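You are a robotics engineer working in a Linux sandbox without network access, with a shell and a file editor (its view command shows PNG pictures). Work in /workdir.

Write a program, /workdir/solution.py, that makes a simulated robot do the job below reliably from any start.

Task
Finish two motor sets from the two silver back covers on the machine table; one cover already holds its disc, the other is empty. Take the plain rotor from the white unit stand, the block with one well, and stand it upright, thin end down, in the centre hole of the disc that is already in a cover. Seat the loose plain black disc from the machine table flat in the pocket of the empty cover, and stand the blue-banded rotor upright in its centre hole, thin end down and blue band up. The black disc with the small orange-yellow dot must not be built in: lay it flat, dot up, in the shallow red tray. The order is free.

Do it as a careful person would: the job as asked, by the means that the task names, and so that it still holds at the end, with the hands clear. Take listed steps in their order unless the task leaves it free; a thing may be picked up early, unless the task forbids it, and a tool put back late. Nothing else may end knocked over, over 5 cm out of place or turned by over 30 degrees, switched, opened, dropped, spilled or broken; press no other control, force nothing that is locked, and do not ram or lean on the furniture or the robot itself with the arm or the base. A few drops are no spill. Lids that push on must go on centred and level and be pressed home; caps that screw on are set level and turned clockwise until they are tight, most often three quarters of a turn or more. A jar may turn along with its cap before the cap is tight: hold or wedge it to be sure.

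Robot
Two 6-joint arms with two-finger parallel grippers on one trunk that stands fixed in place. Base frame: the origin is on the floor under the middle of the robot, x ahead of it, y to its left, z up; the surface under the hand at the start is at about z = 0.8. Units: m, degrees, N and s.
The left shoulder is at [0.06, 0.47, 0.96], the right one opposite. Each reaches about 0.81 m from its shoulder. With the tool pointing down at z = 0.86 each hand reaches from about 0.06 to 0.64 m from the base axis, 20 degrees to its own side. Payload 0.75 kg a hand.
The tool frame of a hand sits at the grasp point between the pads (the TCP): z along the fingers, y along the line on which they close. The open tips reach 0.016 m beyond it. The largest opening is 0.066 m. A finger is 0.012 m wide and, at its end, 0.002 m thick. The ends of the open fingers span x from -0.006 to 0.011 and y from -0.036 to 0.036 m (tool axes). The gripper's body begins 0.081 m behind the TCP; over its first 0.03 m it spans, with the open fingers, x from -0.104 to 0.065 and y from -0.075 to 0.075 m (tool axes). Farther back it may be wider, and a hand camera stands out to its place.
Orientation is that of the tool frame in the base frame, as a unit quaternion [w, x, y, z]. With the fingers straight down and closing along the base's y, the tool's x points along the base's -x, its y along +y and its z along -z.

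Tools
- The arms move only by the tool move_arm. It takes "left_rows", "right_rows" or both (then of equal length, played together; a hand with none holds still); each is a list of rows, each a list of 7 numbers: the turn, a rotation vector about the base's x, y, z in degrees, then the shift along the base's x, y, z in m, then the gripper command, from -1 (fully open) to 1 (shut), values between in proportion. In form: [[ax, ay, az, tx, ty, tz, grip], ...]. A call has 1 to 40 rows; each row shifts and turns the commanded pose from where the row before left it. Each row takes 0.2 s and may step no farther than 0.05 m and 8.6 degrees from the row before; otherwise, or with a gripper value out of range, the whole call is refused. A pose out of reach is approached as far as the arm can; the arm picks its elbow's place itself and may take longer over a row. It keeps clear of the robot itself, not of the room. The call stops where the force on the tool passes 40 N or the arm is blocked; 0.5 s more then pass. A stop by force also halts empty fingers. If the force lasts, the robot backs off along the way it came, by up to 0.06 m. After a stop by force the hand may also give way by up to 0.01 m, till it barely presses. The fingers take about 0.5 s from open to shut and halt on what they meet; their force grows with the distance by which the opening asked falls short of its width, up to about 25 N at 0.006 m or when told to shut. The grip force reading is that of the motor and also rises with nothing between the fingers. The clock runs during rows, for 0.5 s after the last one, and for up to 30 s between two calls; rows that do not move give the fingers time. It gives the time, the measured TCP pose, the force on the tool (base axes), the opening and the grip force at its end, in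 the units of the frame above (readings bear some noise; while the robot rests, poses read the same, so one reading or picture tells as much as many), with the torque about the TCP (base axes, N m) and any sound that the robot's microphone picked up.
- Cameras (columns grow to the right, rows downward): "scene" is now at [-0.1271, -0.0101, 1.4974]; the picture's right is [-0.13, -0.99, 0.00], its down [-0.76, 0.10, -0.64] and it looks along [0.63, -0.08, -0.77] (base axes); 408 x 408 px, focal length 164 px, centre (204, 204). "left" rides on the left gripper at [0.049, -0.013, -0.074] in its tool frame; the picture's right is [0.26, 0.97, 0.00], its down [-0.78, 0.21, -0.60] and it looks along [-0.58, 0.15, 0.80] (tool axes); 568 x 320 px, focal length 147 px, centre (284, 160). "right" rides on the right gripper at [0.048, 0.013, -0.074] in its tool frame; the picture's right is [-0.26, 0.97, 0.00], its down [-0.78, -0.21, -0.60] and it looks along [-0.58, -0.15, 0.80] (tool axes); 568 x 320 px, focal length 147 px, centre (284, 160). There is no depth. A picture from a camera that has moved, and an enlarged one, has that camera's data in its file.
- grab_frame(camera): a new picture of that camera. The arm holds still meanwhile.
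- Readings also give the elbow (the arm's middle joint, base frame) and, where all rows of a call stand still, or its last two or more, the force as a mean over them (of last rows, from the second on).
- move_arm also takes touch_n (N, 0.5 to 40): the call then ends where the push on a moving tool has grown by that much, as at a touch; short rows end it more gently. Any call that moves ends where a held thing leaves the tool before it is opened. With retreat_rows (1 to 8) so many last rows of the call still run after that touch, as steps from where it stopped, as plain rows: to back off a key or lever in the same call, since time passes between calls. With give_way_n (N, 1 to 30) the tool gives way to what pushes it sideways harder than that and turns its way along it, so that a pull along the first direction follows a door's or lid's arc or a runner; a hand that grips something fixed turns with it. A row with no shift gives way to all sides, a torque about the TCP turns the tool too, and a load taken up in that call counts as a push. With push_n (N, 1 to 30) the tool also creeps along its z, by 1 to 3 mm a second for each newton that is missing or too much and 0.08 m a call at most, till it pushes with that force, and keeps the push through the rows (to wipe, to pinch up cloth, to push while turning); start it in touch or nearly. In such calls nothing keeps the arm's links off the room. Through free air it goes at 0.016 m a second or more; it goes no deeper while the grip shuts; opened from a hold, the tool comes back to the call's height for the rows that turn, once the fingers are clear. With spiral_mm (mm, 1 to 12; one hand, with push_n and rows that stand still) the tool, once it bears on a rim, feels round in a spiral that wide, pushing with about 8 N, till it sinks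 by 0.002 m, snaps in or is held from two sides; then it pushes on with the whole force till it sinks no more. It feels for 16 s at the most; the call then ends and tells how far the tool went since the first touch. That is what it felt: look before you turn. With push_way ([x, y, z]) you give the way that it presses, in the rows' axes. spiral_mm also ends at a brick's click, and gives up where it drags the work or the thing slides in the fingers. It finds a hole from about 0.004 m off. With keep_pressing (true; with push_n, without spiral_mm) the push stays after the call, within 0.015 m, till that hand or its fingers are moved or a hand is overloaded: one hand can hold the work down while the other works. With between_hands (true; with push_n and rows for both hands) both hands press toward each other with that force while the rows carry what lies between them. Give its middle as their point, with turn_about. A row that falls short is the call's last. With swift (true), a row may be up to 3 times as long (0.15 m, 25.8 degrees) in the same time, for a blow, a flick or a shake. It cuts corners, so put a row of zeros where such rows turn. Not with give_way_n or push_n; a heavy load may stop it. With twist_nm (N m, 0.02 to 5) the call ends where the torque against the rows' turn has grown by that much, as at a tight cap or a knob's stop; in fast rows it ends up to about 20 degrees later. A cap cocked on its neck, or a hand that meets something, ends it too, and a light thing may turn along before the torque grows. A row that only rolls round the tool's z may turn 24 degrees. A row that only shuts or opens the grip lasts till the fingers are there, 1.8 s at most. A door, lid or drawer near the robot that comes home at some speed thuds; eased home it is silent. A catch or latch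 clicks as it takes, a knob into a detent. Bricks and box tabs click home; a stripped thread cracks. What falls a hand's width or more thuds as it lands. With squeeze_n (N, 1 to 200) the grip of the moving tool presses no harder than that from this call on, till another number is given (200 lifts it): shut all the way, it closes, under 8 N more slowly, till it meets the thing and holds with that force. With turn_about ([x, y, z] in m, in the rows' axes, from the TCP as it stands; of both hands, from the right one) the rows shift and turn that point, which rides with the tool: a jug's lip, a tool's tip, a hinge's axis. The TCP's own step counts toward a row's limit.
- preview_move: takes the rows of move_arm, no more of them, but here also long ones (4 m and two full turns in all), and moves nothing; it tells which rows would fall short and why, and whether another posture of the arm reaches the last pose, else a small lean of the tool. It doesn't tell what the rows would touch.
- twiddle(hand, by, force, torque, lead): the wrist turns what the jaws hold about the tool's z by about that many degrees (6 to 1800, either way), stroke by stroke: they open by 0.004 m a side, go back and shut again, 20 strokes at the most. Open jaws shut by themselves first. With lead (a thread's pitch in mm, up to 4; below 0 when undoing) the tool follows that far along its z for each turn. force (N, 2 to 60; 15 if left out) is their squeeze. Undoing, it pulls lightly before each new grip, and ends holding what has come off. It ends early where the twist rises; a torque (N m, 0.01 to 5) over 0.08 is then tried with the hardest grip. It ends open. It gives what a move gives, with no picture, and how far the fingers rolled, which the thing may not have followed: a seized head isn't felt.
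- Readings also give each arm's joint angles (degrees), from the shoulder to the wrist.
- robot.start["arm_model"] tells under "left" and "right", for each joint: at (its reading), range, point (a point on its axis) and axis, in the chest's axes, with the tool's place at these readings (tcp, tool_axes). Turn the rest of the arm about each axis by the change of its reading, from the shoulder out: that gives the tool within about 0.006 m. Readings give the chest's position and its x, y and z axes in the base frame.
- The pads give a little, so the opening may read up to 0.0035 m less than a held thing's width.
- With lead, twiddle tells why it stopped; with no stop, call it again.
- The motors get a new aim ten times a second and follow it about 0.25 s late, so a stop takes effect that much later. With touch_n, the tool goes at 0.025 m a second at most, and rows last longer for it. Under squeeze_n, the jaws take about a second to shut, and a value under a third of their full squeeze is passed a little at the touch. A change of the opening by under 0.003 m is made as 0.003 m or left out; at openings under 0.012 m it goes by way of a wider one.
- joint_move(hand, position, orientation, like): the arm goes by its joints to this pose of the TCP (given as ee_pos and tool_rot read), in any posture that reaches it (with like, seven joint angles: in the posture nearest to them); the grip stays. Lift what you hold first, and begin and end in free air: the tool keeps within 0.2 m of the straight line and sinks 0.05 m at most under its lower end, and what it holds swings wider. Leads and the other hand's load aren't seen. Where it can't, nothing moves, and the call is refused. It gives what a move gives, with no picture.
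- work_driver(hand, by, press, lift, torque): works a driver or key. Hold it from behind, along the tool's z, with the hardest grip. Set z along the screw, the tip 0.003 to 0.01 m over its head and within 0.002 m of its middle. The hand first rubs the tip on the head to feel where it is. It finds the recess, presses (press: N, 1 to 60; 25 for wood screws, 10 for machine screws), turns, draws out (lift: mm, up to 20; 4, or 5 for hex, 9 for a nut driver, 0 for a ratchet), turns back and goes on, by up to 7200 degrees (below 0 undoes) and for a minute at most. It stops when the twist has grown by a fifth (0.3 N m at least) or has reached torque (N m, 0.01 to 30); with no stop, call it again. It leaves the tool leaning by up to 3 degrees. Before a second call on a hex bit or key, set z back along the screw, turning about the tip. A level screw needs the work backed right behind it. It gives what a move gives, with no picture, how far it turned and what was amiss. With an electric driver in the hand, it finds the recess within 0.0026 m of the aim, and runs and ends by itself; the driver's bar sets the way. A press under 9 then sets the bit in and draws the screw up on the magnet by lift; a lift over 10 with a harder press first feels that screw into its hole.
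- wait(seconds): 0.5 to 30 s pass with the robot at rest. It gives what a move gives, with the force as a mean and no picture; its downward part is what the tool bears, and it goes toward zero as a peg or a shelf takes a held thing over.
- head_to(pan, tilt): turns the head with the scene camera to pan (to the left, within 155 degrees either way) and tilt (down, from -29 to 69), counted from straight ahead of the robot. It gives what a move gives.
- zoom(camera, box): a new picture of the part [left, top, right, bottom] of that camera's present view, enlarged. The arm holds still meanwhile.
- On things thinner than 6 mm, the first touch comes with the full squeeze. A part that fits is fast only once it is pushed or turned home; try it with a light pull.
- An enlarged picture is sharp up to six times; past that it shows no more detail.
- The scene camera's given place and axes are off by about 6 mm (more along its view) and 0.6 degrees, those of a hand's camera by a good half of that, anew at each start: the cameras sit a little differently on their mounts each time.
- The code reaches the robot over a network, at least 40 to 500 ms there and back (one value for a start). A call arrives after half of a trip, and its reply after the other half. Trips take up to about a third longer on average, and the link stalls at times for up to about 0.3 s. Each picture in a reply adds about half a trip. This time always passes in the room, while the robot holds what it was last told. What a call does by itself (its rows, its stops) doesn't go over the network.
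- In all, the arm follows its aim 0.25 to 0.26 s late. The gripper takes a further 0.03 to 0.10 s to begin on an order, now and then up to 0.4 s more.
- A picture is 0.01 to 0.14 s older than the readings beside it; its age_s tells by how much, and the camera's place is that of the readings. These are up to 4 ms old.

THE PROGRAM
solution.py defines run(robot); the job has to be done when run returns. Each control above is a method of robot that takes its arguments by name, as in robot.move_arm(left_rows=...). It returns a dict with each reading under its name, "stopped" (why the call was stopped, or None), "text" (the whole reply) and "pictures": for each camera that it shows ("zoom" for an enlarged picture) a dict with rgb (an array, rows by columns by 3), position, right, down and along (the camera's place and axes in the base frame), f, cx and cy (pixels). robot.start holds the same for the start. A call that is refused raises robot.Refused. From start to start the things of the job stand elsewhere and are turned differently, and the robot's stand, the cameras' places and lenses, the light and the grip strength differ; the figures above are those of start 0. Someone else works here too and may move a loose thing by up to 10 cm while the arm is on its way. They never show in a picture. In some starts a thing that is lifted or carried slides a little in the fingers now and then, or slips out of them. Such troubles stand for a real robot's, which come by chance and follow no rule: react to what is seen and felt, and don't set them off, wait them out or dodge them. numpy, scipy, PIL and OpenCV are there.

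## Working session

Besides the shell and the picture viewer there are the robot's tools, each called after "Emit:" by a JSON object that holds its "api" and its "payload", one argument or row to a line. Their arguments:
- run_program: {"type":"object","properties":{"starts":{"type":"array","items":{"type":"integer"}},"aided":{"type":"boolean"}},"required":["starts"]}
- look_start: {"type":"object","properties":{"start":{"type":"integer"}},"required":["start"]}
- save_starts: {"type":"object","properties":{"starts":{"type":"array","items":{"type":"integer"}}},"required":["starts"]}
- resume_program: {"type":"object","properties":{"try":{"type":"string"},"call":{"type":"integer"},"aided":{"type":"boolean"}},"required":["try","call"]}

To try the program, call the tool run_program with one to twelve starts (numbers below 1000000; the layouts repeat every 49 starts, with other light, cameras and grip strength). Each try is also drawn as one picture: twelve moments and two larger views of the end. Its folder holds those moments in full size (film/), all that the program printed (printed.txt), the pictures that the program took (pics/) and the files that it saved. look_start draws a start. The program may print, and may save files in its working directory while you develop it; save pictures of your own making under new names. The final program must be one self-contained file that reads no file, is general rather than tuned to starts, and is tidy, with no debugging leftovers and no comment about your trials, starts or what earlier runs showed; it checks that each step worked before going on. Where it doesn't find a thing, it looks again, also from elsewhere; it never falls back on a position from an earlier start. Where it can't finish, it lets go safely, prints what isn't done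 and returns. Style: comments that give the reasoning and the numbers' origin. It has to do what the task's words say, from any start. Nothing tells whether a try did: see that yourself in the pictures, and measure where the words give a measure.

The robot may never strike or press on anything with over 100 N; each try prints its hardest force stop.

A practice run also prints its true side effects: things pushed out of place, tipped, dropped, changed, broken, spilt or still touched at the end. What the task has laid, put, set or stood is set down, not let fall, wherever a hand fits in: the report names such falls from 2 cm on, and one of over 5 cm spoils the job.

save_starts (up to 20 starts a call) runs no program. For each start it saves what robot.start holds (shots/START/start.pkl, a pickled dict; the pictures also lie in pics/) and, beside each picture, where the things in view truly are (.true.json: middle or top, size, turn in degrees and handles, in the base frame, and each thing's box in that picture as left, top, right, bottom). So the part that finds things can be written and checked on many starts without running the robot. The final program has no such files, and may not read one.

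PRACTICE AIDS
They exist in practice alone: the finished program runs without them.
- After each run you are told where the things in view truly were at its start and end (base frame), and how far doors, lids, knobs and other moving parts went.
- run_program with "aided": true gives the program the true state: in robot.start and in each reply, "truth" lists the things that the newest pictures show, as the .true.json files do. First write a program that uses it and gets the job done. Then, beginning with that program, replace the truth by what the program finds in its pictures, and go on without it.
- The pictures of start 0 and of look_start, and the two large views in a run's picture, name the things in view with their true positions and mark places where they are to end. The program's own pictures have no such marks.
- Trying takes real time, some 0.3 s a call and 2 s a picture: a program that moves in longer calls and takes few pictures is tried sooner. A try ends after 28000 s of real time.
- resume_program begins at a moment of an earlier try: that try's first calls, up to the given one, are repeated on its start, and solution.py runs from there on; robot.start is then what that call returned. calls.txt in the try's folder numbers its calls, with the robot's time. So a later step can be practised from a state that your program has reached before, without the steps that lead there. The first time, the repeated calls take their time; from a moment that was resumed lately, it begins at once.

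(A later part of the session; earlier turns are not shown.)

Emit:
{"api": "run_program", "payload": {
  "starts": [154,155,156,157,158,159,160,161,162,163,164,165],
  "aided": true
}}

```text
start 154: the program ran to its end; ended at 295 s after 167 calls; force stops 0; side effects: none; picture: runs/052_start154/film.png
truly, at the start (base frame, m): rotor middle [0.527, 0.065, 0.912], turned -90.0 degrees; inertia disc bore top [0.465, 0.23, 0.798], turned -102.0 degrees; inertia disc middle [0.364, -0.126, 0.804], turned -146.0 degrees; back cover pocket top [0.519, -0.06, 0.813], turned -172.0 degrees; blue banded rotor middle [0.505, -0.253, 0.82], turned -90.0 degrees; inertia disc bore top [0.364, -0.126, 0.785], turned 37.0 degrees; test disc middle [0.395, 0.14, 0.806], turned 78.0 degrees; red reject tray top [0.713, -0.247, 0.803], turned 118.0 degrees; back cover middle [0.519, -0.06, 0.812], turned -170.0 degrees; white unit stand middle [0.527, 0.065, 0.834], turned -90.0 degrees; bench scale middle [0.46, -0.45, 0.809], turned -90.0 degrees; bench scale tare button middle [0.374, -0.505, 0.819], slid to -0.0 (shut 0.0, open 0.002); green rack middle [0.645, 0.01, 0.811], turned -90.0 degrees; top drawer middle [0.486, 0.626, 0.637], slid to 0.0 (shut 0.0, open 0.34); red reject tray middle [0.713, -0.247, 0.815], turned 118.0 degrees; arbor press ram middle [0.71, -0.45, 1.123], slid to 0.0 (shut 0.0, open 0.039)
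truly, at the end (base frame, m): rotor middle [0.466, 0.229, 0.88], turned -107.0 degrees; inertia disc bore top [0.466, 0.229, 0.798], turned -102.0 degrees; inertia disc middle [0.518, -0.059, 0.817], turned -132.0 degrees; back cover pocket top [0.517, -0.059, 0.813], turned -172.0 degrees; blue banded rotor middle [0.518, -0.058, 0.88], turned 69.0 degrees; inertia disc bore top [0.518, -0.059, 0.798], turned 51.0 degrees; test disc middle [0.712, -0.247, 0.81], turned 65.0 degrees; red reject tray top [0.713, -0.247, 0.803], turned 118.0 degrees; bench scale tare button middle [0.374, -0.505, 0.819], slid to -0.0 (shut 0.0, open 0.002); bench scale middle [0.46, -0.45, 0.809], turned -90.0 degrees; gauge measure button middle [0.395, -0.668, 0.842], slid to -0.0 (shut 0.0, open 0.004); inertia disc middle [0.466, 0.229, 0.817], turned -90.0 degrees; gauge probe middle [0.45, -0.744, 0.955], slid to -0.0 (shut 0.0, open 0.06); back cover middle [0.465, 0.23, 0.812], turned -90.0 degrees; arbor press ram middle [0.71, -0.45, 1.123], slid to 0.0 (shut 0.0, open 0.039); arbor press lever middle [0.716, -0.495, 1.228], turned to -0.0 degrees (shut 0.0, open 90.0)
truly, parts that move: bench scale tare button slides from 0 (shut) to 2 (open) mm: -0 at the start, -0 to -0 on the way, -0 at the end; top drawer slides from 0 (shut) to 340 (open) mm: 0 at the start, 0 to 0 on the way, 0 at the end; arbor press ram slides from 0 (shut) to 39 (open) mm: 0 at the start, 0 to 0 on the way, 0 at the end; gauge measure button slides from 0 (shut) to 4 (open) mm: -0 at the start, -0 to -0 on the way, -0 at the end; gauge probe slides from 0 (shut) to 60 (open) mm: -0 at the start, -0 to -0 on the way, -0 at the end; arbor press lever turns from 0 (shut) to 90 (open) degrees: -0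 at the start, -0 to -0 on the way, -0 at the end; index button slides from 0 (shut) to 4 (open) mm: -0 at the start, -0 to -0 on the way, -0 at the end; back button slides from 0 (shut) to 4 (open) mm: -0 at the start, -0 to -0 on the way, -0 at the end

start 155: the program ran to its end; ended at 350 s after 189 calls; force stops 0; side effects: none; picture: runs/052_start155/film.png
truly, at the start (base frame, m): rotor middle [0.477, 0.065, 0.912], turned -90.0 degrees; inertia disc bore top [0.415, 0.23, 0.798], turned -102.0 degrees; inertia disc middle [0.346, -0.162, 0.804], turned 164.0 degrees; back cover pocket top [0.469, -0.136, 0.813], turned -131.0 degrees; blue banded rotor middle [0.455, -0.253, 0.82], turned -90.0 degrees; inertia disc bore top [0.346, -0.162, 0.785], turned -13.0 degrees; test disc middle [0.306, 0.079, 0.806], turned -42.0 degrees; red reject tray top [0.643, -0.229, 0.803], turned 86.0 degrees; back cover middle [0.469, -0.136, 0.812], turned -129.0 degrees; white unit stand middle [0.477, 0.065, 0.834], turned -90.0 degrees; back button middle [0.572, 0.4, 0.839], slid to -0.0 (shut 0.0, open 0.004); bench scale middle [0.41, -0.45, 0.809], turned -90.0 degrees; top drawer middle [0.436, 0.626, 0.637], slid to 0.0 (shut 0.0, open 0.34); bench scale tare button middle [0.324, -0.505, 0.819], slid to -0.0 (shut 0.0, open 0.002); green rack middle [0.595, 0.01, 0.811], turned -90.0 degrees; press button middle [0.572, 0.35, 0.839], slid to -0.0 (shut 0.0, open 0.004)
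truly, at the end (base frame, m): rotor middle [0.415, 0.23, 0.88], turned 179.0 degrees; inertia disc bore top [0.415, 0.23, 0.798], turned -102.0 degrees; inertia disc middle [0.469, -0.136, 0.817], turned -168.0 degrees; back cover pocket top [0.469, -0.136, 0.813], turned -131.0 degrees; blue banded rotor middle [0.469, -0.135, 0.88], turned 82.0 degrees; inertia disc bore top [0.469, -0.136, 0.798], turned 15.0 degrees; test disc middle [0.663, -0.231, 0.81], turned -87.0 degrees; red reject tray top [0.643, -0.229, 0.803], turned 86.0 degrees; bench scale tare button middle [0.324, -0.505, 0.819], slid to -0.0 (shut 0.0, open 0.002); bench scale middle [0.41, -0.45, 0.809], turned -90.0 degrees; gauge measure button middle [0.345, -0.668, 0.842], slid to -0.0 (shut 0.0, open 0.004); inertia disc middle [0.415, 0.23, 0.817], turned -90.0 degrees; gauge probe middle [0.4, -0.744, 0.955], slid to -0.0 (shut 0.0, open 0.06); back cover middle [0.414, 0.23, 0.812], turned -90.0 degrees; arbor press ram middle [0.66, -0.45, 1.123], slid to 0.0 (shut 0.0, open 0.039); arbor press lever middle [0.666, -0.495, 1.228], turned to -0.0 degrees (shut 0.0, open 90.0)
truly, parts that move: back button slides from 0 (shut) to 4 (open) mm: -0 at the start, -0 to -0 on the way, -0 at the end; top drawer slides from 0 (shut) to 340 (open) mm: 0 at the start, 0 to 0 on the way, 0 at the end; bench scale tare button slides from 0 (shut) to 2 (open) mm: -0 at the start, -0 to -0 on the way, -0 at the end; press button slides from 0 (shut) to 4 (open) mm: -0 at the start, -0 to -0 on the way, -0 at the end; gauge measure button slides from 0 (shut) to 4 (open) mm: -0 at the start, -0 to -0 on the way, -0 at the end; gauge probe slides from 0 (shut) to 60 (open) mm: -0 at the start, -0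 to -0 on the way, -0 at the end; arbor press ram slides from 0 (shut) to 39 (open) mm: 0 at the start, 0 to 0 on the way, 0 at the end; arbor press lever turns from 0 (shut) to 90 (open) degrees: -0 at the start, -0 to -0 on the way, -0 at the end
the right camera does not show the plain disc where it should be
the right arm stopped: stopped in row 9 (right hand): the held thing left the tool; the commanded pose is now the measured one
the dotted disc is not in the fingers, which read 0 mm

start 156: the program ran to its end; ended at 257 s after 158 calls; force stops 0; side effects: none; picture: runs/052_start156/film.png
truly, at the start (base frame, m): rotor middle [0.477, 0.065, 0.912], turned -90.0 degrees; inertia disc bore top [0.415, 0.23, 0.798], turned -102.0 degrees; inertia disc middle [0.308, -0.199, 0.804], turned 55.0 degrees; back cover pocket top [0.442, -0.096, 0.813], turned -82.0 degrees; blue banded rotor middle [0.455, -0.253, 0.82], turned -90.0 degrees; inertia disc bore top [0.308, -0.199, 0.785], turned -122.0 degrees; test disc middle [0.333, 0.06, 0.806], turned 46.0 degrees; red reject tray top [0.732, -0.225, 0.803], turned 103.0 degrees; back cover middle [0.442, -0.096, 0.812], turned -80.0 degrees; top drawer middle [0.436, 0.626, 0.637], slid to 0.0 (shut 0.0, open 0.34); bench scale middle [0.41, -0.45, 0.809], turned -90.0 degrees; arbor press ram middle [0.66, -0.45, 1.123], slid to 0.0 (shut 0.0, open 0.039); bench scale tare button middle [0.324, -0.505, 0.819], slid to -0.0 (shut 0.0, open 0.002); press button middle [0.572, 0.35, 0.839], slid to -0.0 (shut 0.0, open 0.004); arbor press lever middle [0.666, -0.495, 1.228], turned to -0.0 degrees (shut 0.0, open 90.0); white unit stand middle [0.477, 0.065, 0.834], turned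 -90.0 degrees
truly, at the end (base frame, m): rotor middle [0.416, 0.229, 0.88], turned 174.0 degrees; inertia disc bore top [0.415, 0.23, 0.798], turned -102.0 degrees; inertia disc middle [0.445, -0.095, 0.817], turned 54.0 degrees; back cover pocket top [0.444, -0.095, 0.813], turned -82.0 degrees; blue banded rotor middle [0.445, -0.095, 0.88], turned 84.0 degrees; inertia disc bore top [0.445, -0.095, 0.798], turned -123.0 degrees; test disc middle [0.709, -0.23, 0.81], turned 33.0 degrees; red reject tray top [0.732, -0.225, 0.803], turned 103.0 degrees; bench scale tare button middle [0.324, -0.505, 0.819], slid to -0.0 (shut 0.0, open 0.002); bench scale middle [0.41, -0.45, 0.809], turned -90.0 degrees; gauge measure button middle [0.345, -0.668, 0.842], slid to -0.0 (shut 0.0, open 0.004); inertia disc middle [0.415, 0.23, 0.817], turned -90.0 degrees; gauge probe middle [0.4, -0.744, 0.955], slid to -0.0 (shut 0.0, open 0.06); back cover middle [0.415, 0.23, 0.812], turned -90.0 degrees; arbor press ram middle [0.66, -0.45, 1.123], slid to 0.0 (shut 0.0, open 0.039); press power switch middle [0.576, 0.25, 0.844], turned to 90.0 degrees (shut 0.0, open 90.0)
truly, parts that move: top drawer slides from 0 (shut) to 340 (open) mm: 0 at the start, 0 to 0 on the way, 0 at the end; arbor press ram slides from 0 (shut) to 39 (open) mm: 0 at the start, 0 to 0 on the way, 0 at the end; bench scale tare button slides from 0 (shut) to 2 (open) mm: -0 at the start, -0 to -0 on the way, -0 at the end; press button slides from 0 (shut) to 4 (open) mm: -0 at the start, -0 to -0 on the way, -0 at the end; arbor press lever turns from 0 (shut) to 90 (open) degrees: -0 at the start, -0 to -0 on the way, -0 at the end; gauge measure button slides from 0 (shut) to 4 (open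) mm: -0 at the start, -0 to -0 on the way, -0 at the end; gauge probe slides from 0 (shut) to 60 (open) mm: -0 at the start, -0 to -0 on the way, -0 at the end; index button slides from 0 (shut) to 4 (open) mm: -0 at the start, -0 to -0 on the way, -0 at the end

start 157: the program ran to its end; ended at 322 s after 175 calls; force stops 0; side effects: none; picture: runs/052_start157/film.png
truly, at the start (base frame, m): rotor middle [0.477, 0.065, 0.912], turned -90.0 degrees; inertia disc bore top [0.415, 0.23, 0.798], turned -102.0 degrees; inertia disc middle [0.31, -0.106, 0.804], turned 155.0 degrees; back cover pocket top [0.431, -0.133, 0.813], turned 109.0 degrees; blue banded rotor middle [0.455, -0.253, 0.82], turned -90.0 degrees; inertia disc bore top [0.31, -0.106, 0.785], turned -22.0 degrees; test disc middle [0.317, 0.021, 0.806], turned -120.0 degrees; red reject tray top [0.714, -0.27, 0.803], turned -179.0 degrees; back cover middle [0.431, -0.133, 0.812], turned 111.0 degrees; bench scale middle [0.41, -0.45, 0.809], turned -90.0 degrees; bench scale tare button middle [0.324, -0.505, 0.819], slid to -0.0 (shut 0.0, open 0.002); arbor press ram middle [0.66, -0.45, 1.123], slid to 0.0 (shut 0.0, open 0.039); top drawer middle [0.436, 0.626, 0.637], slid to 0.0 (shut 0.0, open 0.34); white unit stand middle [0.477, 0.065, 0.834], turned -90.0 degrees; green rack middle [0.595, 0.01, 0.811], turned -90.0 degrees; arbor press lever middle [0.666, -0.495, 1.228], turned to -0.0 degrees (shut 0.0, open 90.0)
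truly, at the end (base frame, m): rotor middle [0.415, 0.23, 0.88], turned -175.0 degrees; inertia disc bore top [0.414, 0.23, 0.798], turned -102.0 degrees; inertia disc middle [0.429, -0.131, 0.817], turned 138.0 degrees; back cover pocket top [0.429, -0.131, 0.813], turned 110.0 degrees; blue banded rotor middle [0.429, -0.131, 0.88], turned 84.0 degrees; inertia disc bore top [0.429, -0.131, 0.798], turned -39.0 degrees; test disc middle [0.692, -0.274, 0.81], turned -170.0 degrees; red reject tray top [0.715, -0.273, 0.803], turned -177.0 degrees; bench scale tare button middle [0.324, -0.505, 0.819], slid to -0.0 (shut 0.0, open 0.002); bench scale middle [0.41, -0.45, 0.809], turned -90.0 degrees; gauge measure button middle [0.345, -0.668, 0.842], slid to -0.0 (shut 0.0, open 0.004); inertia disc middle [0.414, 0.23, 0.817], turned -90.0 degrees; gauge probe middle [0.4, -0.744, 0.955], slid to -0.0 (shut 0.0, open 0.06); back cover middle [0.414, 0.23, 0.812], turned -90.0 degrees; arbor press ram middle [0.66, -0.45, 1.123], slid to 0.0 (shut 0.0, open 0.039); arbor press lever middle [0.666, -0.495, 1.228], turned to -0.0 degrees (shut 0.0, open 90.0)
truly, parts that move: bench scale tare button slides from 0 (shut) to 2 (open) mm: -0 at the start, -0 to -0 on the way, -0 at the end; arbor press ram slides from 0 (shut) to 39 (open) mm: 0 at the start, 0 to 0 on the way, 0 at the end; top drawer slides from 0 (shut) to 340 (open) mm: 0 at the start, 0 to 0 on the way, 0 at the end; arbor press lever turns from 0 (shut) to 90 (open) degrees: -0 at the start, -0 to -0 on the way, -0 at the end; gauge measure button slides from 0 (shut) to 4 (open) mm: -0 at the start, -0 to -0 on the way, -0 at the end; gauge probe slides from 0 (shut) to 60 (open) mm: -0 at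 the start, -0 to -0 on the way, -0 at the end; counter reset button slides from 0 (shut) to 4 (open) mm: -0 at the start, -0 to -0 on the way, -0 at the end; index button slides from 0 (shut) to 4 (open) mm: -0 at the start, -0 to -0 on the way, -0 at the end
the right arm stopped: stopped in row 22 (right hand): the held thing left the tool; the commanded pose is now the measured one
the dotted disc is not in the fingers, which read 0 mm

start 158: the program ran to its end; ended at 257 s after 161 calls; force stops 0; side effects: none; picture: runs/052_start158/film.png
truly, at the start (base frame, m): rotor middle [0.527, 0.065, 0.912], turned -90.0 degrees; inertia disc bore top [0.465, 0.23, 0.798], turned -102.0 degrees; inertia disc middle [0.364, -0.255, 0.804], turned -164.0 degrees; back cover pocket top [0.507, -0.063, 0.813], turned -10.0 degrees; blue banded rotor middle [0.505, -0.252, 0.82], turned -90.0 degrees; inertia disc bore top [0.364, -0.255, 0.785], turned 19.0 degrees; test disc middle [0.348, 0.087, 0.806], turned -95.0 degrees; red reject tray top [0.726, -0.263, 0.803], turned 45.0 degrees; top drawer middle [0.486, 0.626, 0.637], slid to 0.0 (shut 0.0, open 0.34); back cover middle [0.507, -0.063, 0.812], turned -8.0 degrees; bench scale middle [0.46, -0.45, 0.809], turned -90.0 degrees
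truly, at the end (base frame, m): rotor middle [0.467, 0.23, 0.88], turned -107.0 degrees; inertia disc bore top [0.467, 0.229, 0.798], turned -102.0 degrees; inertia disc middle [0.508, -0.062, 0.817], turned -106.0 degrees; back cover pocket top [0.507, -0.063, 0.813], turned -10.0 degrees; blue banded rotor middle [0.508, -0.063, 0.88], turned 69.0 degrees; inertia disc bore top [0.508, -0.062, 0.798], turned 77.0 degrees; test disc middle [0.706, -0.279, 0.81], turned -135.0 degrees; red reject tray top [0.726, -0.263, 0.803], turned 45.0 degrees; bench scale tare button middle [0.374, -0.505, 0.819], slid to -0.0 (shut 0.0, open 0.002); bench scale middle [0.46, -0.45, 0.809], turned -90.0 degrees; gauge measure button middle [0.395, -0.668, 0.842], slid to -0.0 (shut 0.0, open 0.004); inertia disc middle [0.467, 0.229, 0.817], turned -90.0 degrees; back cover middle [0.466, 0.229, 0.812], turned -90.0 degrees; arbor press ram middle [0.71, -0.45, 1.123], slid to 0.0 (shut 0.0, open 0.039); arbor press lever middle [0.716, -0.495, 1.228], turned to -0.0 degrees (shut 0.0, open 90.0); gauge air valve middle [0.49, -0.815, 0.852], turned to 0.0 degrees (shut 0.0, open 90.0)
truly, parts that move: top drawer slides from 0 (shut) to 340 (open) mm: 0 at the start, 0 to 0 on the way, 0 at the end; gauge measure button slides from 0 (shut) to 4 (open) mm: -0 at the start, -0 to -0 on the way, -0 at the end; gauge probe slides from 0 (shut) to 60 (open) mm: -0 at the start, -0 to -0 on the way, -0 at the end; arbor press ram slides from 0 (shut) to 39 (open) mm: 0 at the start, 0 to 0 on the way, 0 at the end; arbor press lever turns from 0 (shut) to 90 (open) degrees: -0 at the start, -0 to -0 on the way, -0 at the end; gauge air valve turns from 0 (shut) to 90 (open) degrees: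 0 at the start, 0 to 0 on the way, 0 at the end; bench scale tare button slides from 0 (shut) to 2 (open) mm: -0 at the start, -0 to -0 on the way, -0 at the end; index button slides from 0 (shut) to 4 (open) mm: -0 at the start, -0 to -0 on the way, -0 at the end

start 159: the program ran to its end; ended at 311 s after 191 calls; force stops 0; side effects: none; picture: runs/052_start159/film.png
truly, at the start (base frame, m): rotor middle [0.477, 0.065, 0.912], turned -90.0 degrees; inertia disc bore top [0.415, 0.23, 0.798], turned -102.0 degrees; inertia disc middle [0.328, -0.134, 0.804], turned -45.0 degrees; back cover pocket top [0.471, -0.06, 0.813], turned -44.0 degrees; blue banded rotor middle [0.455, -0.252, 0.82], turned -90.0 degrees; inertia disc bore top [0.328, -0.134, 0.785], turned 138.0 degrees; test disc middle [0.322, 0.027, 0.806], turned 73.0 degrees; red reject tray top [0.693, -0.219, 0.803], turned -161.0 degrees; inertia disc middle [0.415, 0.23, 0.817], turned -90.0 degrees; white unit stand middle [0.477, 0.065, 0.834], turned -90.0 degrees; back cover middle [0.415, 0.23, 0.812], turned -90.0 degrees; back cover middle [0.471, -0.06, 0.812], turned -42.0 degrees; press power switch middle [0.576, 0.25, 0.844], turned to 90.0 degrees (shut 0.0, open 90.0); red emergency stop middle [0.615, 0.195, 0.858], slid to 0.0 (shut 0.0, open 0.008); counter reset button middle [0.572, 0.3, 0.839], slid to -0.0 (shut 0.0, open 0.004); green rack middle [0.595, 0.01, 0.811], turned -90.0 degrees
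truly, at the end (base frame, m): rotor middle [0.415, 0.229, 0.88], turned 174.0 degrees; inertia disc bore top [0.415, 0.23, 0.798], turned -101.0 degrees; inertia disc middle [0.475, -0.059, 0.817], turned -17.0 degrees; back cover pocket top [0.475, -0.059, 0.813], turned -44.0 degrees; blue banded rotor middle [0.476, -0.059, 0.88], turned 160.0 degrees; inertia disc bore top [0.475, -0.059, 0.798], turned 166.0 degrees; test disc middle [0.671, -0.225, 0.81], turned 46.0 degrees; red reject tray top [0.693, -0.219, 0.803], turned -161.0 degrees; bench scale tare button middle [0.324, -0.505, 0.819], slid to -0.0 (shut 0.0, open 0.002); bench scale middle [0.41, -0.45, 0.809], turned -90.0 degrees; gauge measure button middle [0.345, -0.668, 0.842], slid to -0.0 (shut 0.0, open 0.004); inertia disc middle [0.415, 0.23, 0.817], turned -89.0 degrees; gauge probe middle [0.4, -0.744, 0.955], slid to -0.0 (shut 0.0, open 0.06); back cover middle [0.415, 0.23, 0.812], turned -90.0 degrees; press button middle [0.572, 0.35, 0.839], slid to -0.0 (shut 0.0, open 0.004); arbor press ram middle [0.66, -0.45, 1.123], slid to 0.0 (shut 0.0, open 0.039)
truly, parts that move: press power switch turns from 0 (shut) to 90 (open) degrees: 90 at the start, 90 to 90 on the way, 90 at the end; red emergency stop slides from 0 (shut) to 8 (open) mm: 0 at the start, 0 to 0 on the way, 0 at the end; counter reset button slides from 0 (shut) to 4 (open) mm: -0 at the start, -0 to -0 on the way, -0 at the end; bench scale tare button slides from 0 (shut) to 2 (open) mm: -0 at the start, -0 to -0 on the way, -0 at the end; gauge measure button slides from 0 (shut) to 4 (open) mm: -0 at the start, -0 to -0 on the way, -0 at the end; gauge probe slides from 0 (shut) to 60 (open) mm: -0 at the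 start, -0 to -0 on the way, -0 at the end; index button slides from 0 (shut) to 4 (open) mm: -0 at the start, -0 to -0 on the way, -0 at the end; press button slides from 0 (shut) to 4 (open) mm: -0 at the start, -0 to -0 on the way, -0 at the end
the right camera does not show the blue-banded rotor where it should be

start 160: the program ran to its end; ended at 303 s after 164 calls; force stops 0; side effects: none; picture: runs/052_start160/film.png
truly, at the start (base frame, m): rotor middle [0.477, 0.015, 0.912], turned -90.0 degrees; inertia disc bore top [0.415, 0.18, 0.798], turned -102.0 degrees; inertia disc middle [0.323, -0.206, 0.804], turned -137.0 degrees; back cover pocket top [0.45, -0.129, 0.813], turned 98.0 degrees; blue banded rotor middle [0.455, -0.302, 0.82], turned -90.0 degrees; inertia disc bore top [0.323, -0.206, 0.785], turned 46.0 degrees; test disc middle [0.333, -0.07, 0.806], turned -96.0 degrees; red reject tray top [0.721, -0.269, 0.803], turned -12.0 degrees; back cover middle [0.45, -0.129, 0.812], turned 100.0 degrees; bench scale middle [0.41, -0.5, 0.809], turned -90.0 degrees; arbor press ram middle [0.66, -0.5, 1.123], slid to 0.0 (shut 0.0, open 0.039); top drawer middle [0.436, 0.576, 0.637], slid to 0.0 (shut 0.0, open 0.34); bench scale tare button middle [0.324, -0.555, 0.819], slid to -0.0 (shut 0.0, open 0.002); white unit stand middle [0.477, 0.015, 0.834], turned -90.0 degrees; arbor press lever middle [0.666, -0.545, 1.228], turned to -0.0 degrees (shut 0.0, open 90.0); green rack middle [0.595, -0.04, 0.811], turned -90.0 degrees
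truly, at the end (base frame, m): rotor middle [0.414, 0.18, 0.88], turned -175.0 degrees; inertia disc bore top [0.413, 0.18, 0.798], turned -102.0 degrees; inertia disc middle [0.45, -0.129, 0.817], turned -140.0 degrees; back cover pocket top [0.45, -0.129, 0.813], turned 98.0 degrees; blue banded rotor middle [0.45, -0.128, 0.88], turned 83.0 degrees; inertia disc bore top [0.45, -0.129, 0.798], turned 43.0 degrees; test disc middle [0.698, -0.263, 0.81], turned -40.0 degrees; red reject tray top [0.721, -0.269, 0.803], turned -12.0 degrees; bench scale middle [0.41, -0.5, 0.809], turned -90.0 degrees; bench scale tare button middle [0.324, -0.555, 0.819], slid to -0.0 (shut 0.0, open 0.002); gauge measure button middle [0.345, -0.718, 0.842], slid to -0.0 (shut 0.0, open 0.004); arbor press ram middle [0.66, -0.5, 1.123], slid to 0.0 (shut 0.0, open 0.039); inertia disc middle [0.413, 0.18, 0.817], turned -90.0 degrees; back cover middle [0.414, 0.18, 0.812], turned -90.0 degrees; gauge probe middle [0.4, -0.794, 0.955], slid to -0.0 (shut 0.0, open 0.06); press power switch middle [0.576, 0.2, 0.844], turned to 90.0 degrees (shut 0.0, open 90.0)
truly, parts that move: arbor press ram slides from 0 (shut) to 39 (open) mm: 0 at the start, 0 to 0 on the way, 0 at the end; top drawer slides from 0 (shut) to 340 (open) mm: 0 at the start, 0 to 0 on the way, 0 at the end; bench scale tare button slides from 0 (shut) to 2 (open) mm: -0 at the start, -0 to -0 on the way, -0 at the end; arbor press lever turns from 0 (shut) to 90 (open) degrees: -0 at the start, -0 to -0 on the way, -0 at the end; gauge measure button slides from 0 (shut) to 4 (open) mm: -0 at the start, -0 to -0 on the way, -0 at the end; gauge probe slides from 0 (shut) to 60 (open) mm: -0 at the start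, -0 to -0 on the way, -0 at the end; press power switch turns from 0 (shut) to 90 (open) degrees: 90 at the start, 90 to 90 on the way, 90 at the end; index button slides from 0 (shut) to 4 (open) mm: -0 at the start, -0 to -0 on the way, -0 at the end

start 161: the program ran to its end; ended at 325 s after 173 calls; force stops 0; side effects: none; picture: runs/052_start161/film.png
truly, at the start (base frame, m): rotor middle [0.477, 0.065, 0.912], turned -90.0 degrees; inertia disc bore top [0.415, 0.23, 0.798], turned -102.0 degrees; inertia disc middle [0.309, -0.205, 0.804], turned 123.0 degrees; back cover pocket top [0.445, -0.162, 0.813], turned 144.0 degrees; blue banded rotor middle [0.455, -0.253, 0.82], turned -90.0 degrees; inertia disc bore top [0.309, -0.205, 0.785], turned -54.0 degrees; test disc middle [0.358, 0.12, 0.806], turned -174.0 degrees; red reject tray top [0.689, -0.277, 0.803], turned -8.0 degrees; white unit stand middle [0.477, 0.065, 0.834], turned -90.0 degrees; inertia disc middle [0.415, 0.23, 0.817], turned -90.0 degrees; back cover middle [0.415, 0.23, 0.812], turned -90.0 degrees; back cover middle [0.445, -0.162, 0.812], turned 146.0 degrees; green rack middle [0.595, 0.01, 0.811], turned -90.0 degrees; red emergency stop middle [0.615, 0.195, 0.858], slid to 0.0 (shut 0.0, open 0.008); press power switch middle [0.576, 0.25, 0.844], turned to 90.0 degrees (shut 0.0, open 90.0); bench scale middle [0.41, -0.45, 0.809], turned -90.0 degrees
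truly, at the end (base frame, m): rotor middle [0.415, 0.229, 0.88], turned 173.0 degrees; inertia disc bore top [0.415, 0.229, 0.798], turned -102.0 degrees; inertia disc middle [0.445, -0.161, 0.817], turned 123.0 degrees; back cover pocket top [0.445, -0.162, 0.813], turned 144.0 degrees; blue banded rotor middle [0.446, -0.161, 0.88], turned 101.0 degrees; inertia disc bore top [0.445, -0.161, 0.798], turned -54.0 degrees; test disc middle [0.689, -0.278, 0.81], turned 168.0 degrees; red reject tray top [0.698, -0.278, 0.803], turned -5.0 degrees; bench scale tare button middle [0.324, -0.505, 0.819], slid to -0.0 (shut 0.0, open 0.002); bench scale middle [0.41, -0.45, 0.809], turned -90.0 degrees; gauge measure button middle [0.345, -0.668, 0.842], slid to -0.0 (shut 0.0, open 0.004); inertia disc middle [0.415, 0.229, 0.817], turned -90.0 degrees; gauge probe middle [0.4, -0.744, 0.955], slid to -0.0 (shut 0.0, open 0.06); back cover middle [0.415, 0.23, 0.812], turned -90.0 degrees; arbor press ram middle [0.66, -0.45, 1.123], slid to 0.0 (shut 0.0, open 0.039); press power switch middle [0.576, 0.25, 0.844], turned to 90.0 degrees (shut 0.0, open 90.0)
truly, parts that move: red emergency stop slides from 0 (shut) to 8 (open) mm: 0 at the start, 0 to 0 on the way, 0 at the end; press power switch turns from 0 (shut) to 90 (open) degrees: 90 at the start, 90 to 90 on the way, 90 at the end; bench scale tare button slides from 0 (shut) to 2 (open) mm: -0 at the start, -0 to -0 on the way, -0 at the end; gauge measure button slides from 0 (shut) to 4 (open) mm: -0 at the start, -0 to -0 on the way, -0 at the end; gauge probe slides from 0 (shut) to 60 (open) mm: -0 at the start, -0 to -0 on the way, -0 at the end; arbor press ram slides from 0 (shut) to 39 (open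) mm: 0 at the start, 0 to 0 on the way, 0 at the end; index button slides from 0 (shut) to 4 (open) mm: -0 at the start, -0 to -0 on the way, -0 at the end; back button slides from 0 (shut) to 4 (open) mm: -0 at the start, -0 to -0 on the way, -0 at the end
the right camera does not show the blue-banded rotor where it should be

start 162: the program ran to its end; ended at 478 s after 254 calls; force stops 0; side effects: none; picture: runs/052_start162/film.png
truly, at the start (base frame, m): rotor middle [0.477, 0.115, 0.912], turned -90.0 degrees; inertia disc bore top [0.415, 0.28, 0.798], turned -102.0 degrees; inertia disc middle [0.335, -0.048, 0.804], turned 46.0 degrees; back cover pocket top [0.454, -0.085, 0.813], turned -112.0 degrees; blue banded rotor middle [0.455, -0.202, 0.82], turned -90.0 degrees; inertia disc bore top [0.335, -0.048, 0.785], turned -131.0 degrees; test disc middle [0.332, 0.083, 0.806], turned -123.0 degrees; red reject tray top [0.681, -0.198, 0.803], turned 18.0 degrees; white unit stand middle [0.477, 0.115, 0.834], turned -90.0 degrees; inertia disc middle [0.415, 0.28, 0.817], turned -90.0 degrees; back cover middle [0.415, 0.28, 0.812], turned -90.0 degrees; back cover middle [0.454, -0.085, 0.812], turned -110.0 degrees; press power switch middle [0.576, 0.3, 0.844], turned to 90.0 degrees (shut 0.0, open 90.0); red emergency stop middle [0.615, 0.245, 0.858], slid to 0.0 (shut 0.0, open 0.008); counter reset button middle [0.572, 0.35, 0.839], slid to -0.0 (shut 0.0, open 0.004); green rack middle [0.595, 0.06, 0.811], turned -90.0 degrees
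truly, at the end (base frame, m): rotor middle [0.416, 0.279, 0.88], turned -108.0 degrees; inertia disc bore top [0.415, 0.279, 0.798], turned -102.0 degrees; inertia disc middle [0.454, -0.081, 0.817], turned 30.0 degrees; back cover pocket top [0.453, -0.082, 0.813], turned -111.0 degrees; blue banded rotor middle [0.454, -0.081, 0.88], turned 72.0 degrees; inertia disc bore top [0.454, -0.081, 0.798], turned -147.0 degrees; test disc middle [0.657, -0.205, 0.81], turned -119.0 degrees; red reject tray top [0.681, -0.198, 0.803], turned 18.0 degrees; bench scale tare button middle [0.324, -0.455, 0.819], slid to -0.0 (shut 0.0, open 0.002); bench scale middle [0.41, -0.4, 0.809], turned -90.0 degrees; gauge measure button middle [0.345, -0.618, 0.842], slid to -0.0 (shut 0.0, open 0.004); inertia disc middle [0.415, 0.279, 0.817], turned -90.0 degrees; back cover middle [0.415, 0.28, 0.812], turned -90.0 degrees; counter reset button middle [0.572, 0.35, 0.839], slid to -0.0 (shut 0.0, open 0.004); press power switch middle [0.576, 0.3, 0.844], turned to 90.0 degrees (shut 0.0, open 90.0); arbor press ram middle [0.66, -0.4, 1.123], slid to 0.0 (shut 0.0, open 0.039)
truly, parts that move: press power switch turns from 0 (shut) to 90 (open) degrees: 90 at the start, 90 to 90 on the way, 90 at the end; red emergency stop slides from 0 (shut) to 8 (open) mm: 0 at the start, 0 to 0 on the way, 0 at the end; counter reset button slides from 0 (shut) to 4 (open) mm: -0 at the start, -0 to -0 on the way, -0 at the end; bench scale tare button slides from 0 (shut) to 2 (open) mm: -0 at the start, -0 to -0 on the way, -0 at the end; gauge measure button slides from 0 (shut) to 4 (open) mm: -0 at the start, -0 to -0 on the way, -0 at the end; gauge probe slides from 0 (shut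) to 60 (open) mm: -0 at the start, -0 to -0 on the way, -0 at the end; arbor press ram slides from 0 (shut) to 39 (open) mm: 0 at the start, 0 to 0 on the way, 0 at the end; back button slides from 0 (shut) to 4 (open) mm: -0 at the start, -0 to -0 on the way, -0 at the end
the right arm stopped: stopped in row 6 (right hand): the held thing left the tool; the commanded pose is now the measured one
the dotted disc is not in the fingers, which read 0 mm
the right arm stopped: stopped in row 14 (right hand): the held thing left the tool; the commanded pose is now the measured one
the dotted disc is not in the fingers, which read 0 mm
the right arm stopped: stopped in row 5 (right hand): the held thing left the tool; the commanded pose is now the measured one
the dotted disc is not in the fingers, which read 0 mm

start 163: the program ran to its end; ended at 289 s after 167 calls; force stops 0; side effects: none; picture: runs/052_start163/film.png
truly, at the start (base frame, m): rotor middle [0.477, 0.115, 0.912], turned -90.0 degrees; inertia disc bore top [0.415, 0.28, 0.798], turned -102.0 degrees; inertia disc middle [0.304, -0.148, 0.804], turned -123.0 degrees; back cover pocket top [0.435, -0.078, 0.813], turned 8.0 degrees; blue banded rotor middle [0.455, -0.203, 0.82], turned -90.0 degrees; inertia disc bore top [0.304, -0.148, 0.785], turned 60.0 degrees; test disc middle [0.32, 0.173, 0.806], turned -69.0 degrees; red reject tray top [0.712, -0.182, 0.803], turned 92.0 degrees; back cover middle [0.435, -0.078, 0.812], turned 10.0 degrees; bench scale middle [0.41, -0.4, 0.809], turned -90.0 degrees; bench scale tare button middle [0.324, -0.455, 0.819], slid to -0.0 (shut 0.0, open 0.002); arbor press ram middle [0.66, -0.4, 1.123], slid to 0.0 (shut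 0.0, open 0.039); top drawer middle [0.436, 0.676, 0.637], slid to 0.0 (shut 0.0, open 0.34); white unit stand middle [0.477, 0.115, 0.834], turned -90.0 degrees; arbor press lever middle [0.666, -0.445, 1.228], turned to -0.0 degrees (shut 0.0, open 90.0); red reject tray middle [0.712, -0.182, 0.815], turned 92.0 degrees
truly, at the end (base frame, m): rotor middle [0.416, 0.279, 0.88], turned -108.0 degrees; inertia disc bore top [0.415, 0.279, 0.798], turned -103.0 degrees; inertia disc middle [0.437, -0.077, 0.817], turned -126.0 degrees; back cover pocket top [0.436, -0.077, 0.813], turned 8.0 degrees; blue banded rotor middle [0.437, -0.077, 0.88], turned 69.0 degrees; inertia disc bore top [0.437, -0.077, 0.798], turned 57.0 degrees; test disc middle [0.689, -0.205, 0.81], turned -121.0 degrees; red reject tray top [0.712, -0.182, 0.803], turned 92.0 degrees; bench scale tare button middle [0.324, -0.455, 0.819], slid to -0.0 (shut 0.0, open 0.002); bench scale middle [0.41, -0.4, 0.809], turned -90.0 degrees; gauge measure button middle [0.345, -0.618, 0.842], slid to -0.0 (shut 0.0, open 0.004); gauge probe middle [0.4, -0.694, 0.955], slid to -0.0 (shut 0.0, open 0.06); inertia disc middle [0.415, 0.279, 0.817], turned -91.0 degrees; back cover middle [0.415, 0.28, 0.812], turned -90.0 degrees; press power switch middle [0.576, 0.3, 0.844], turned to 90.0 degrees (shut 0.0, open 90.0); arbor press ram middle [0.66, -0.4, 1.123], slid to 0.0 (shut 0.0, open 0.039)
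truly, parts that move: bench scale tare button slides from 0 (shut) to 2 (open) mm: -0 at the start, -0 to -0 on the way, -0 at the end; arbor press ram slides from 0 (shut) to 39 (open) mm: 0 at the start, 0 to 0 on the way, 0 at the end; top drawer slides from 0 (shut) to 340 (open) mm: 0 at the start, 0 to 0 on the way, 0 at the end; arbor press lever turns from 0 (shut) to 90 (open) degrees: -0 at the start, -0 to -0 on the way, -0 at the end; gauge measure button slides from 0 (shut) to 4 (open) mm: -0 at the start, -0 to -0 on the way, -0 at the end; gauge probe slides from 0 (shut) to 60 (open) mm: -0 at the start, -0 to -0 on the way, -0 at the end; gauge air valve turns from 0 (shut) to 90 (open) degrees: 0 at the start, 0 to 0 on the way, 0 at the end; press power switch turns from 0 (shut) to 90 (open) degrees: 90 at the start, 90 to 90 on the way, 90 at the end
the right arm stopped: stopped in row 6 (right hand): the held thing left the tool; the commanded pose is now the measured one
the blue-banded rotor is not in the fingers, which read 0 mm

start 164: the program ran to its end; ended at 359 s after 227 calls; force stops 0; side effects: none; picture: runs/052_start164/film.png
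truly, at the start (base frame, m): rotor middle [0.477, 0.065, 0.912], turned -90.0 degrees; inertia disc bore top [0.415, 0.23, 0.798], turned -102.0 degrees; inertia disc middle [0.315, -0.169, 0.804], turned -174.0 degrees; back cover pocket top [0.466, -0.154, 0.813], turned 106.0 degrees; blue banded rotor middle [0.455, -0.253, 0.82], turned -90.0 degrees; inertia disc bore top [0.315, -0.169, 0.785], turned 9.0 degrees; test disc middle [0.339, 0.125, 0.806], turned -109.0 degrees; red reject tray top [0.709, -0.255, 0.803], turned 159.0 degrees; back cover middle [0.466, -0.154, 0.812], turned 108.0 degrees; top drawer middle [0.436, 0.626, 0.637], slid to 0.0 (shut 0.0, open 0.34); bench scale middle [0.41, -0.45, 0.809], turned -90.0 degrees; white unit stand middle [0.477, 0.065, 0.834], turned -90.0 degrees; bench scale tare button middle [0.324, -0.505, 0.819], slid to -0.0 (shut 0.0, open 0.002); arbor press ram middle [0.66, -0.45, 1.123], slid to 0.0 (shut 0.0, open 0.039)
truly, at the end (base frame, m): rotor middle [0.416, 0.229, 0.88], turned -106.0 degrees; inertia disc bore top [0.415, 0.229, 0.798], turned -102.0 degrees; inertia disc middle [0.465, -0.153, 0.817], turned 170.0 degrees; back cover pocket top [0.465, -0.153, 0.813], turned 106.0 degrees; blue banded rotor middle [0.465, -0.152, 0.88], turned 84.0 degrees; inertia disc bore top [0.465, -0.153, 0.798], turned -7.0 degrees; test disc middle [0.708, -0.256, 0.81], turned -159.0 degrees; red reject tray top [0.709, -0.255, 0.803], turned 159.0 degrees; bench scale tare button middle [0.324, -0.505, 0.819], slid to -0.0 (shut 0.0, open 0.002); bench scale middle [0.41, -0.45, 0.809], turned -90.0 degrees; gauge measure button middle [0.345, -0.668, 0.842], slid to -0.0 (shut 0.0, open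 0.004); inertia disc middle [0.415, 0.229, 0.817], turned -90.0 degrees; back cover middle [0.415, 0.23, 0.812], turned -90.0 degrees; gauge probe middle [0.4, -0.744, 0.955], slid to -0.0 (shut 0.0, open 0.06); arbor press ram middle [0.66, -0.45, 1.123], slid to 0.0 (shut 0.0, open 0.039); press power switch middle [0.576, 0.25, 0.844], turned to 90.0 degrees (shut 0.0, open 90.0)
truly, parts that move: top drawer slides from 0 (shut) to 340 (open) mm: 0 at the start, 0 to 0 on the way, 0 at the end; bench scale tare button slides from 0 (shut) to 2 (open) mm: -0 at the start, -0 to -0 on the way, -0 at the end; arbor press ram slides from 0 (shut) to 39 (open) mm: 0 at the start, 0 to 0 on the way, 0 at the end; gauge measure button slides from 0 (shut) to 4 (open) mm: -0 at the start, -0 to -0 on the way, -0 at the end; gauge probe slides from 0 (shut) to 60 (open) mm: -0 at the start, -0 to -0 on the way, -0 at the end; arbor press lever turns from 0 (shut) to 90 (open) degrees: -0 at the start, -0 to -0 on the way, -0 at the end; press power switch turns from 0 (shut) to 90 (open) degrees: 90 at the start, 90 to 90 on the way, 90 at the end; index button slides from 0 (shut) to 4 (open) mm: -0 at the start, -0 to -0 on the way, -0 at the end
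the left camera does not show the plain rotor where it should be
the left camera does not show the plain rotor where it should be

start 165: the program ran to its end; ended at 303 s after 183 calls; force stops 0; side effects: none; picture: runs/052_start165/film.png
truly, at the start (base frame, m): rotor middle [0.527, 0.065, 0.912], turned -90.0 degrees; inertia disc bore top [0.465, 0.23, 0.798], turned -102.0 degrees; inertia disc middle [0.35, -0.11, 0.804], turned 96.0 degrees; back cover pocket top [0.495, -0.075, 0.813], turned 20.0 degrees; blue banded rotor middle [0.505, -0.252, 0.82], turned -90.0 degrees; inertia disc bore top [0.35, -0.11, 0.785], turned -81.0 degrees; test disc middle [0.399, 0.072, 0.806], turned -80.0 degrees; red reject tray top [0.698, -0.262, 0.803], turned -19.0 degrees; back cover middle [0.495, -0.075, 0.812], turned 22.0 degrees; top drawer middle [0.486, 0.626, 0.637], slid to 0.0 (shut 0.0, open 0.34); bench scale middle [0.46, -0.45, 0.809], turned -90.0 degrees
truly, at the end (base frame, m): rotor middle [0.467, 0.23, 0.88], turned -107.0 degrees; inertia disc bore top [0.467, 0.23, 0.798], turned -102.0 degrees; inertia disc middle [0.494, -0.076, 0.817], turned 95.0 degrees; back cover pocket top [0.494, -0.076, 0.813], turned 20.0 degrees; blue banded rotor middle [0.495, -0.075, 0.88], turned 68.0 degrees; inertia disc bore top [0.494, -0.076, 0.798], turned -82.0 degrees; test disc middle [0.676, -0.255, 0.81], turned -172.0 degrees; red reject tray top [0.698, -0.262, 0.803], turned -20.0 degrees; bench scale tare button middle [0.374, -0.505, 0.819], slid to -0.0 (shut 0.0, open 0.002); bench scale middle [0.46, -0.45, 0.809], turned -90.0 degrees; gauge measure button middle [0.395, -0.668, 0.842], slid to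 -0.0 (shut 0.0, open 0.004); inertia disc middle [0.467, 0.23, 0.817], turned -90.0 degrees; back cover middle [0.466, 0.23, 0.812], turned -90.0 degrees; arbor press ram middle [0.71, -0.45, 1.123], slid to 0.0 (shut 0.0, open 0.039); press power switch middle [0.626, 0.25, 0.844], turned to 90.0 degrees (shut 0.0, open 90.0); arbor press lever middle [0.716, -0.495, 1.228], turned to -0.0 degrees (shut 0.0, open 90.0)
truly, parts that move: top drawer slides from 0 (shut) to 340 (open) mm: 0 at the start, 0 to 0 on the way, 0 at the end; bench scale tare button slides from 0 (shut) to 2 (open) mm: -0 at the start, -0 to -0 on the way, -0 at the end; gauge measure button slides from 0 (shut) to 4 (open) mm: -0 at the start, -0 to -0 on the way, -0 at the end; gauge probe slides from 0 (shut) to 60 (open) mm: -0 at the start, -0 to -0 on the way, -0 at the end; arbor press ram slides from 0 (shut) to 39 (open) mm: 0 at the start, 0 to 0 on the way, 0 at the end; arbor press lever turns from 0 (shut) to 90 (open) degrees: -0 at the start, -0 to -0 on the way, -0 at the end; press power switch turns from 0 (shut) to 90 (open) degrees: 90 at the start, 90 to 90 on the way, 90 at the end; index button slides from 0 (shut) to 4 (open) mm: -0 at the start, -0 to -0 on the way, -0 at the end
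the right camera does not show the plain disc where it should be
```

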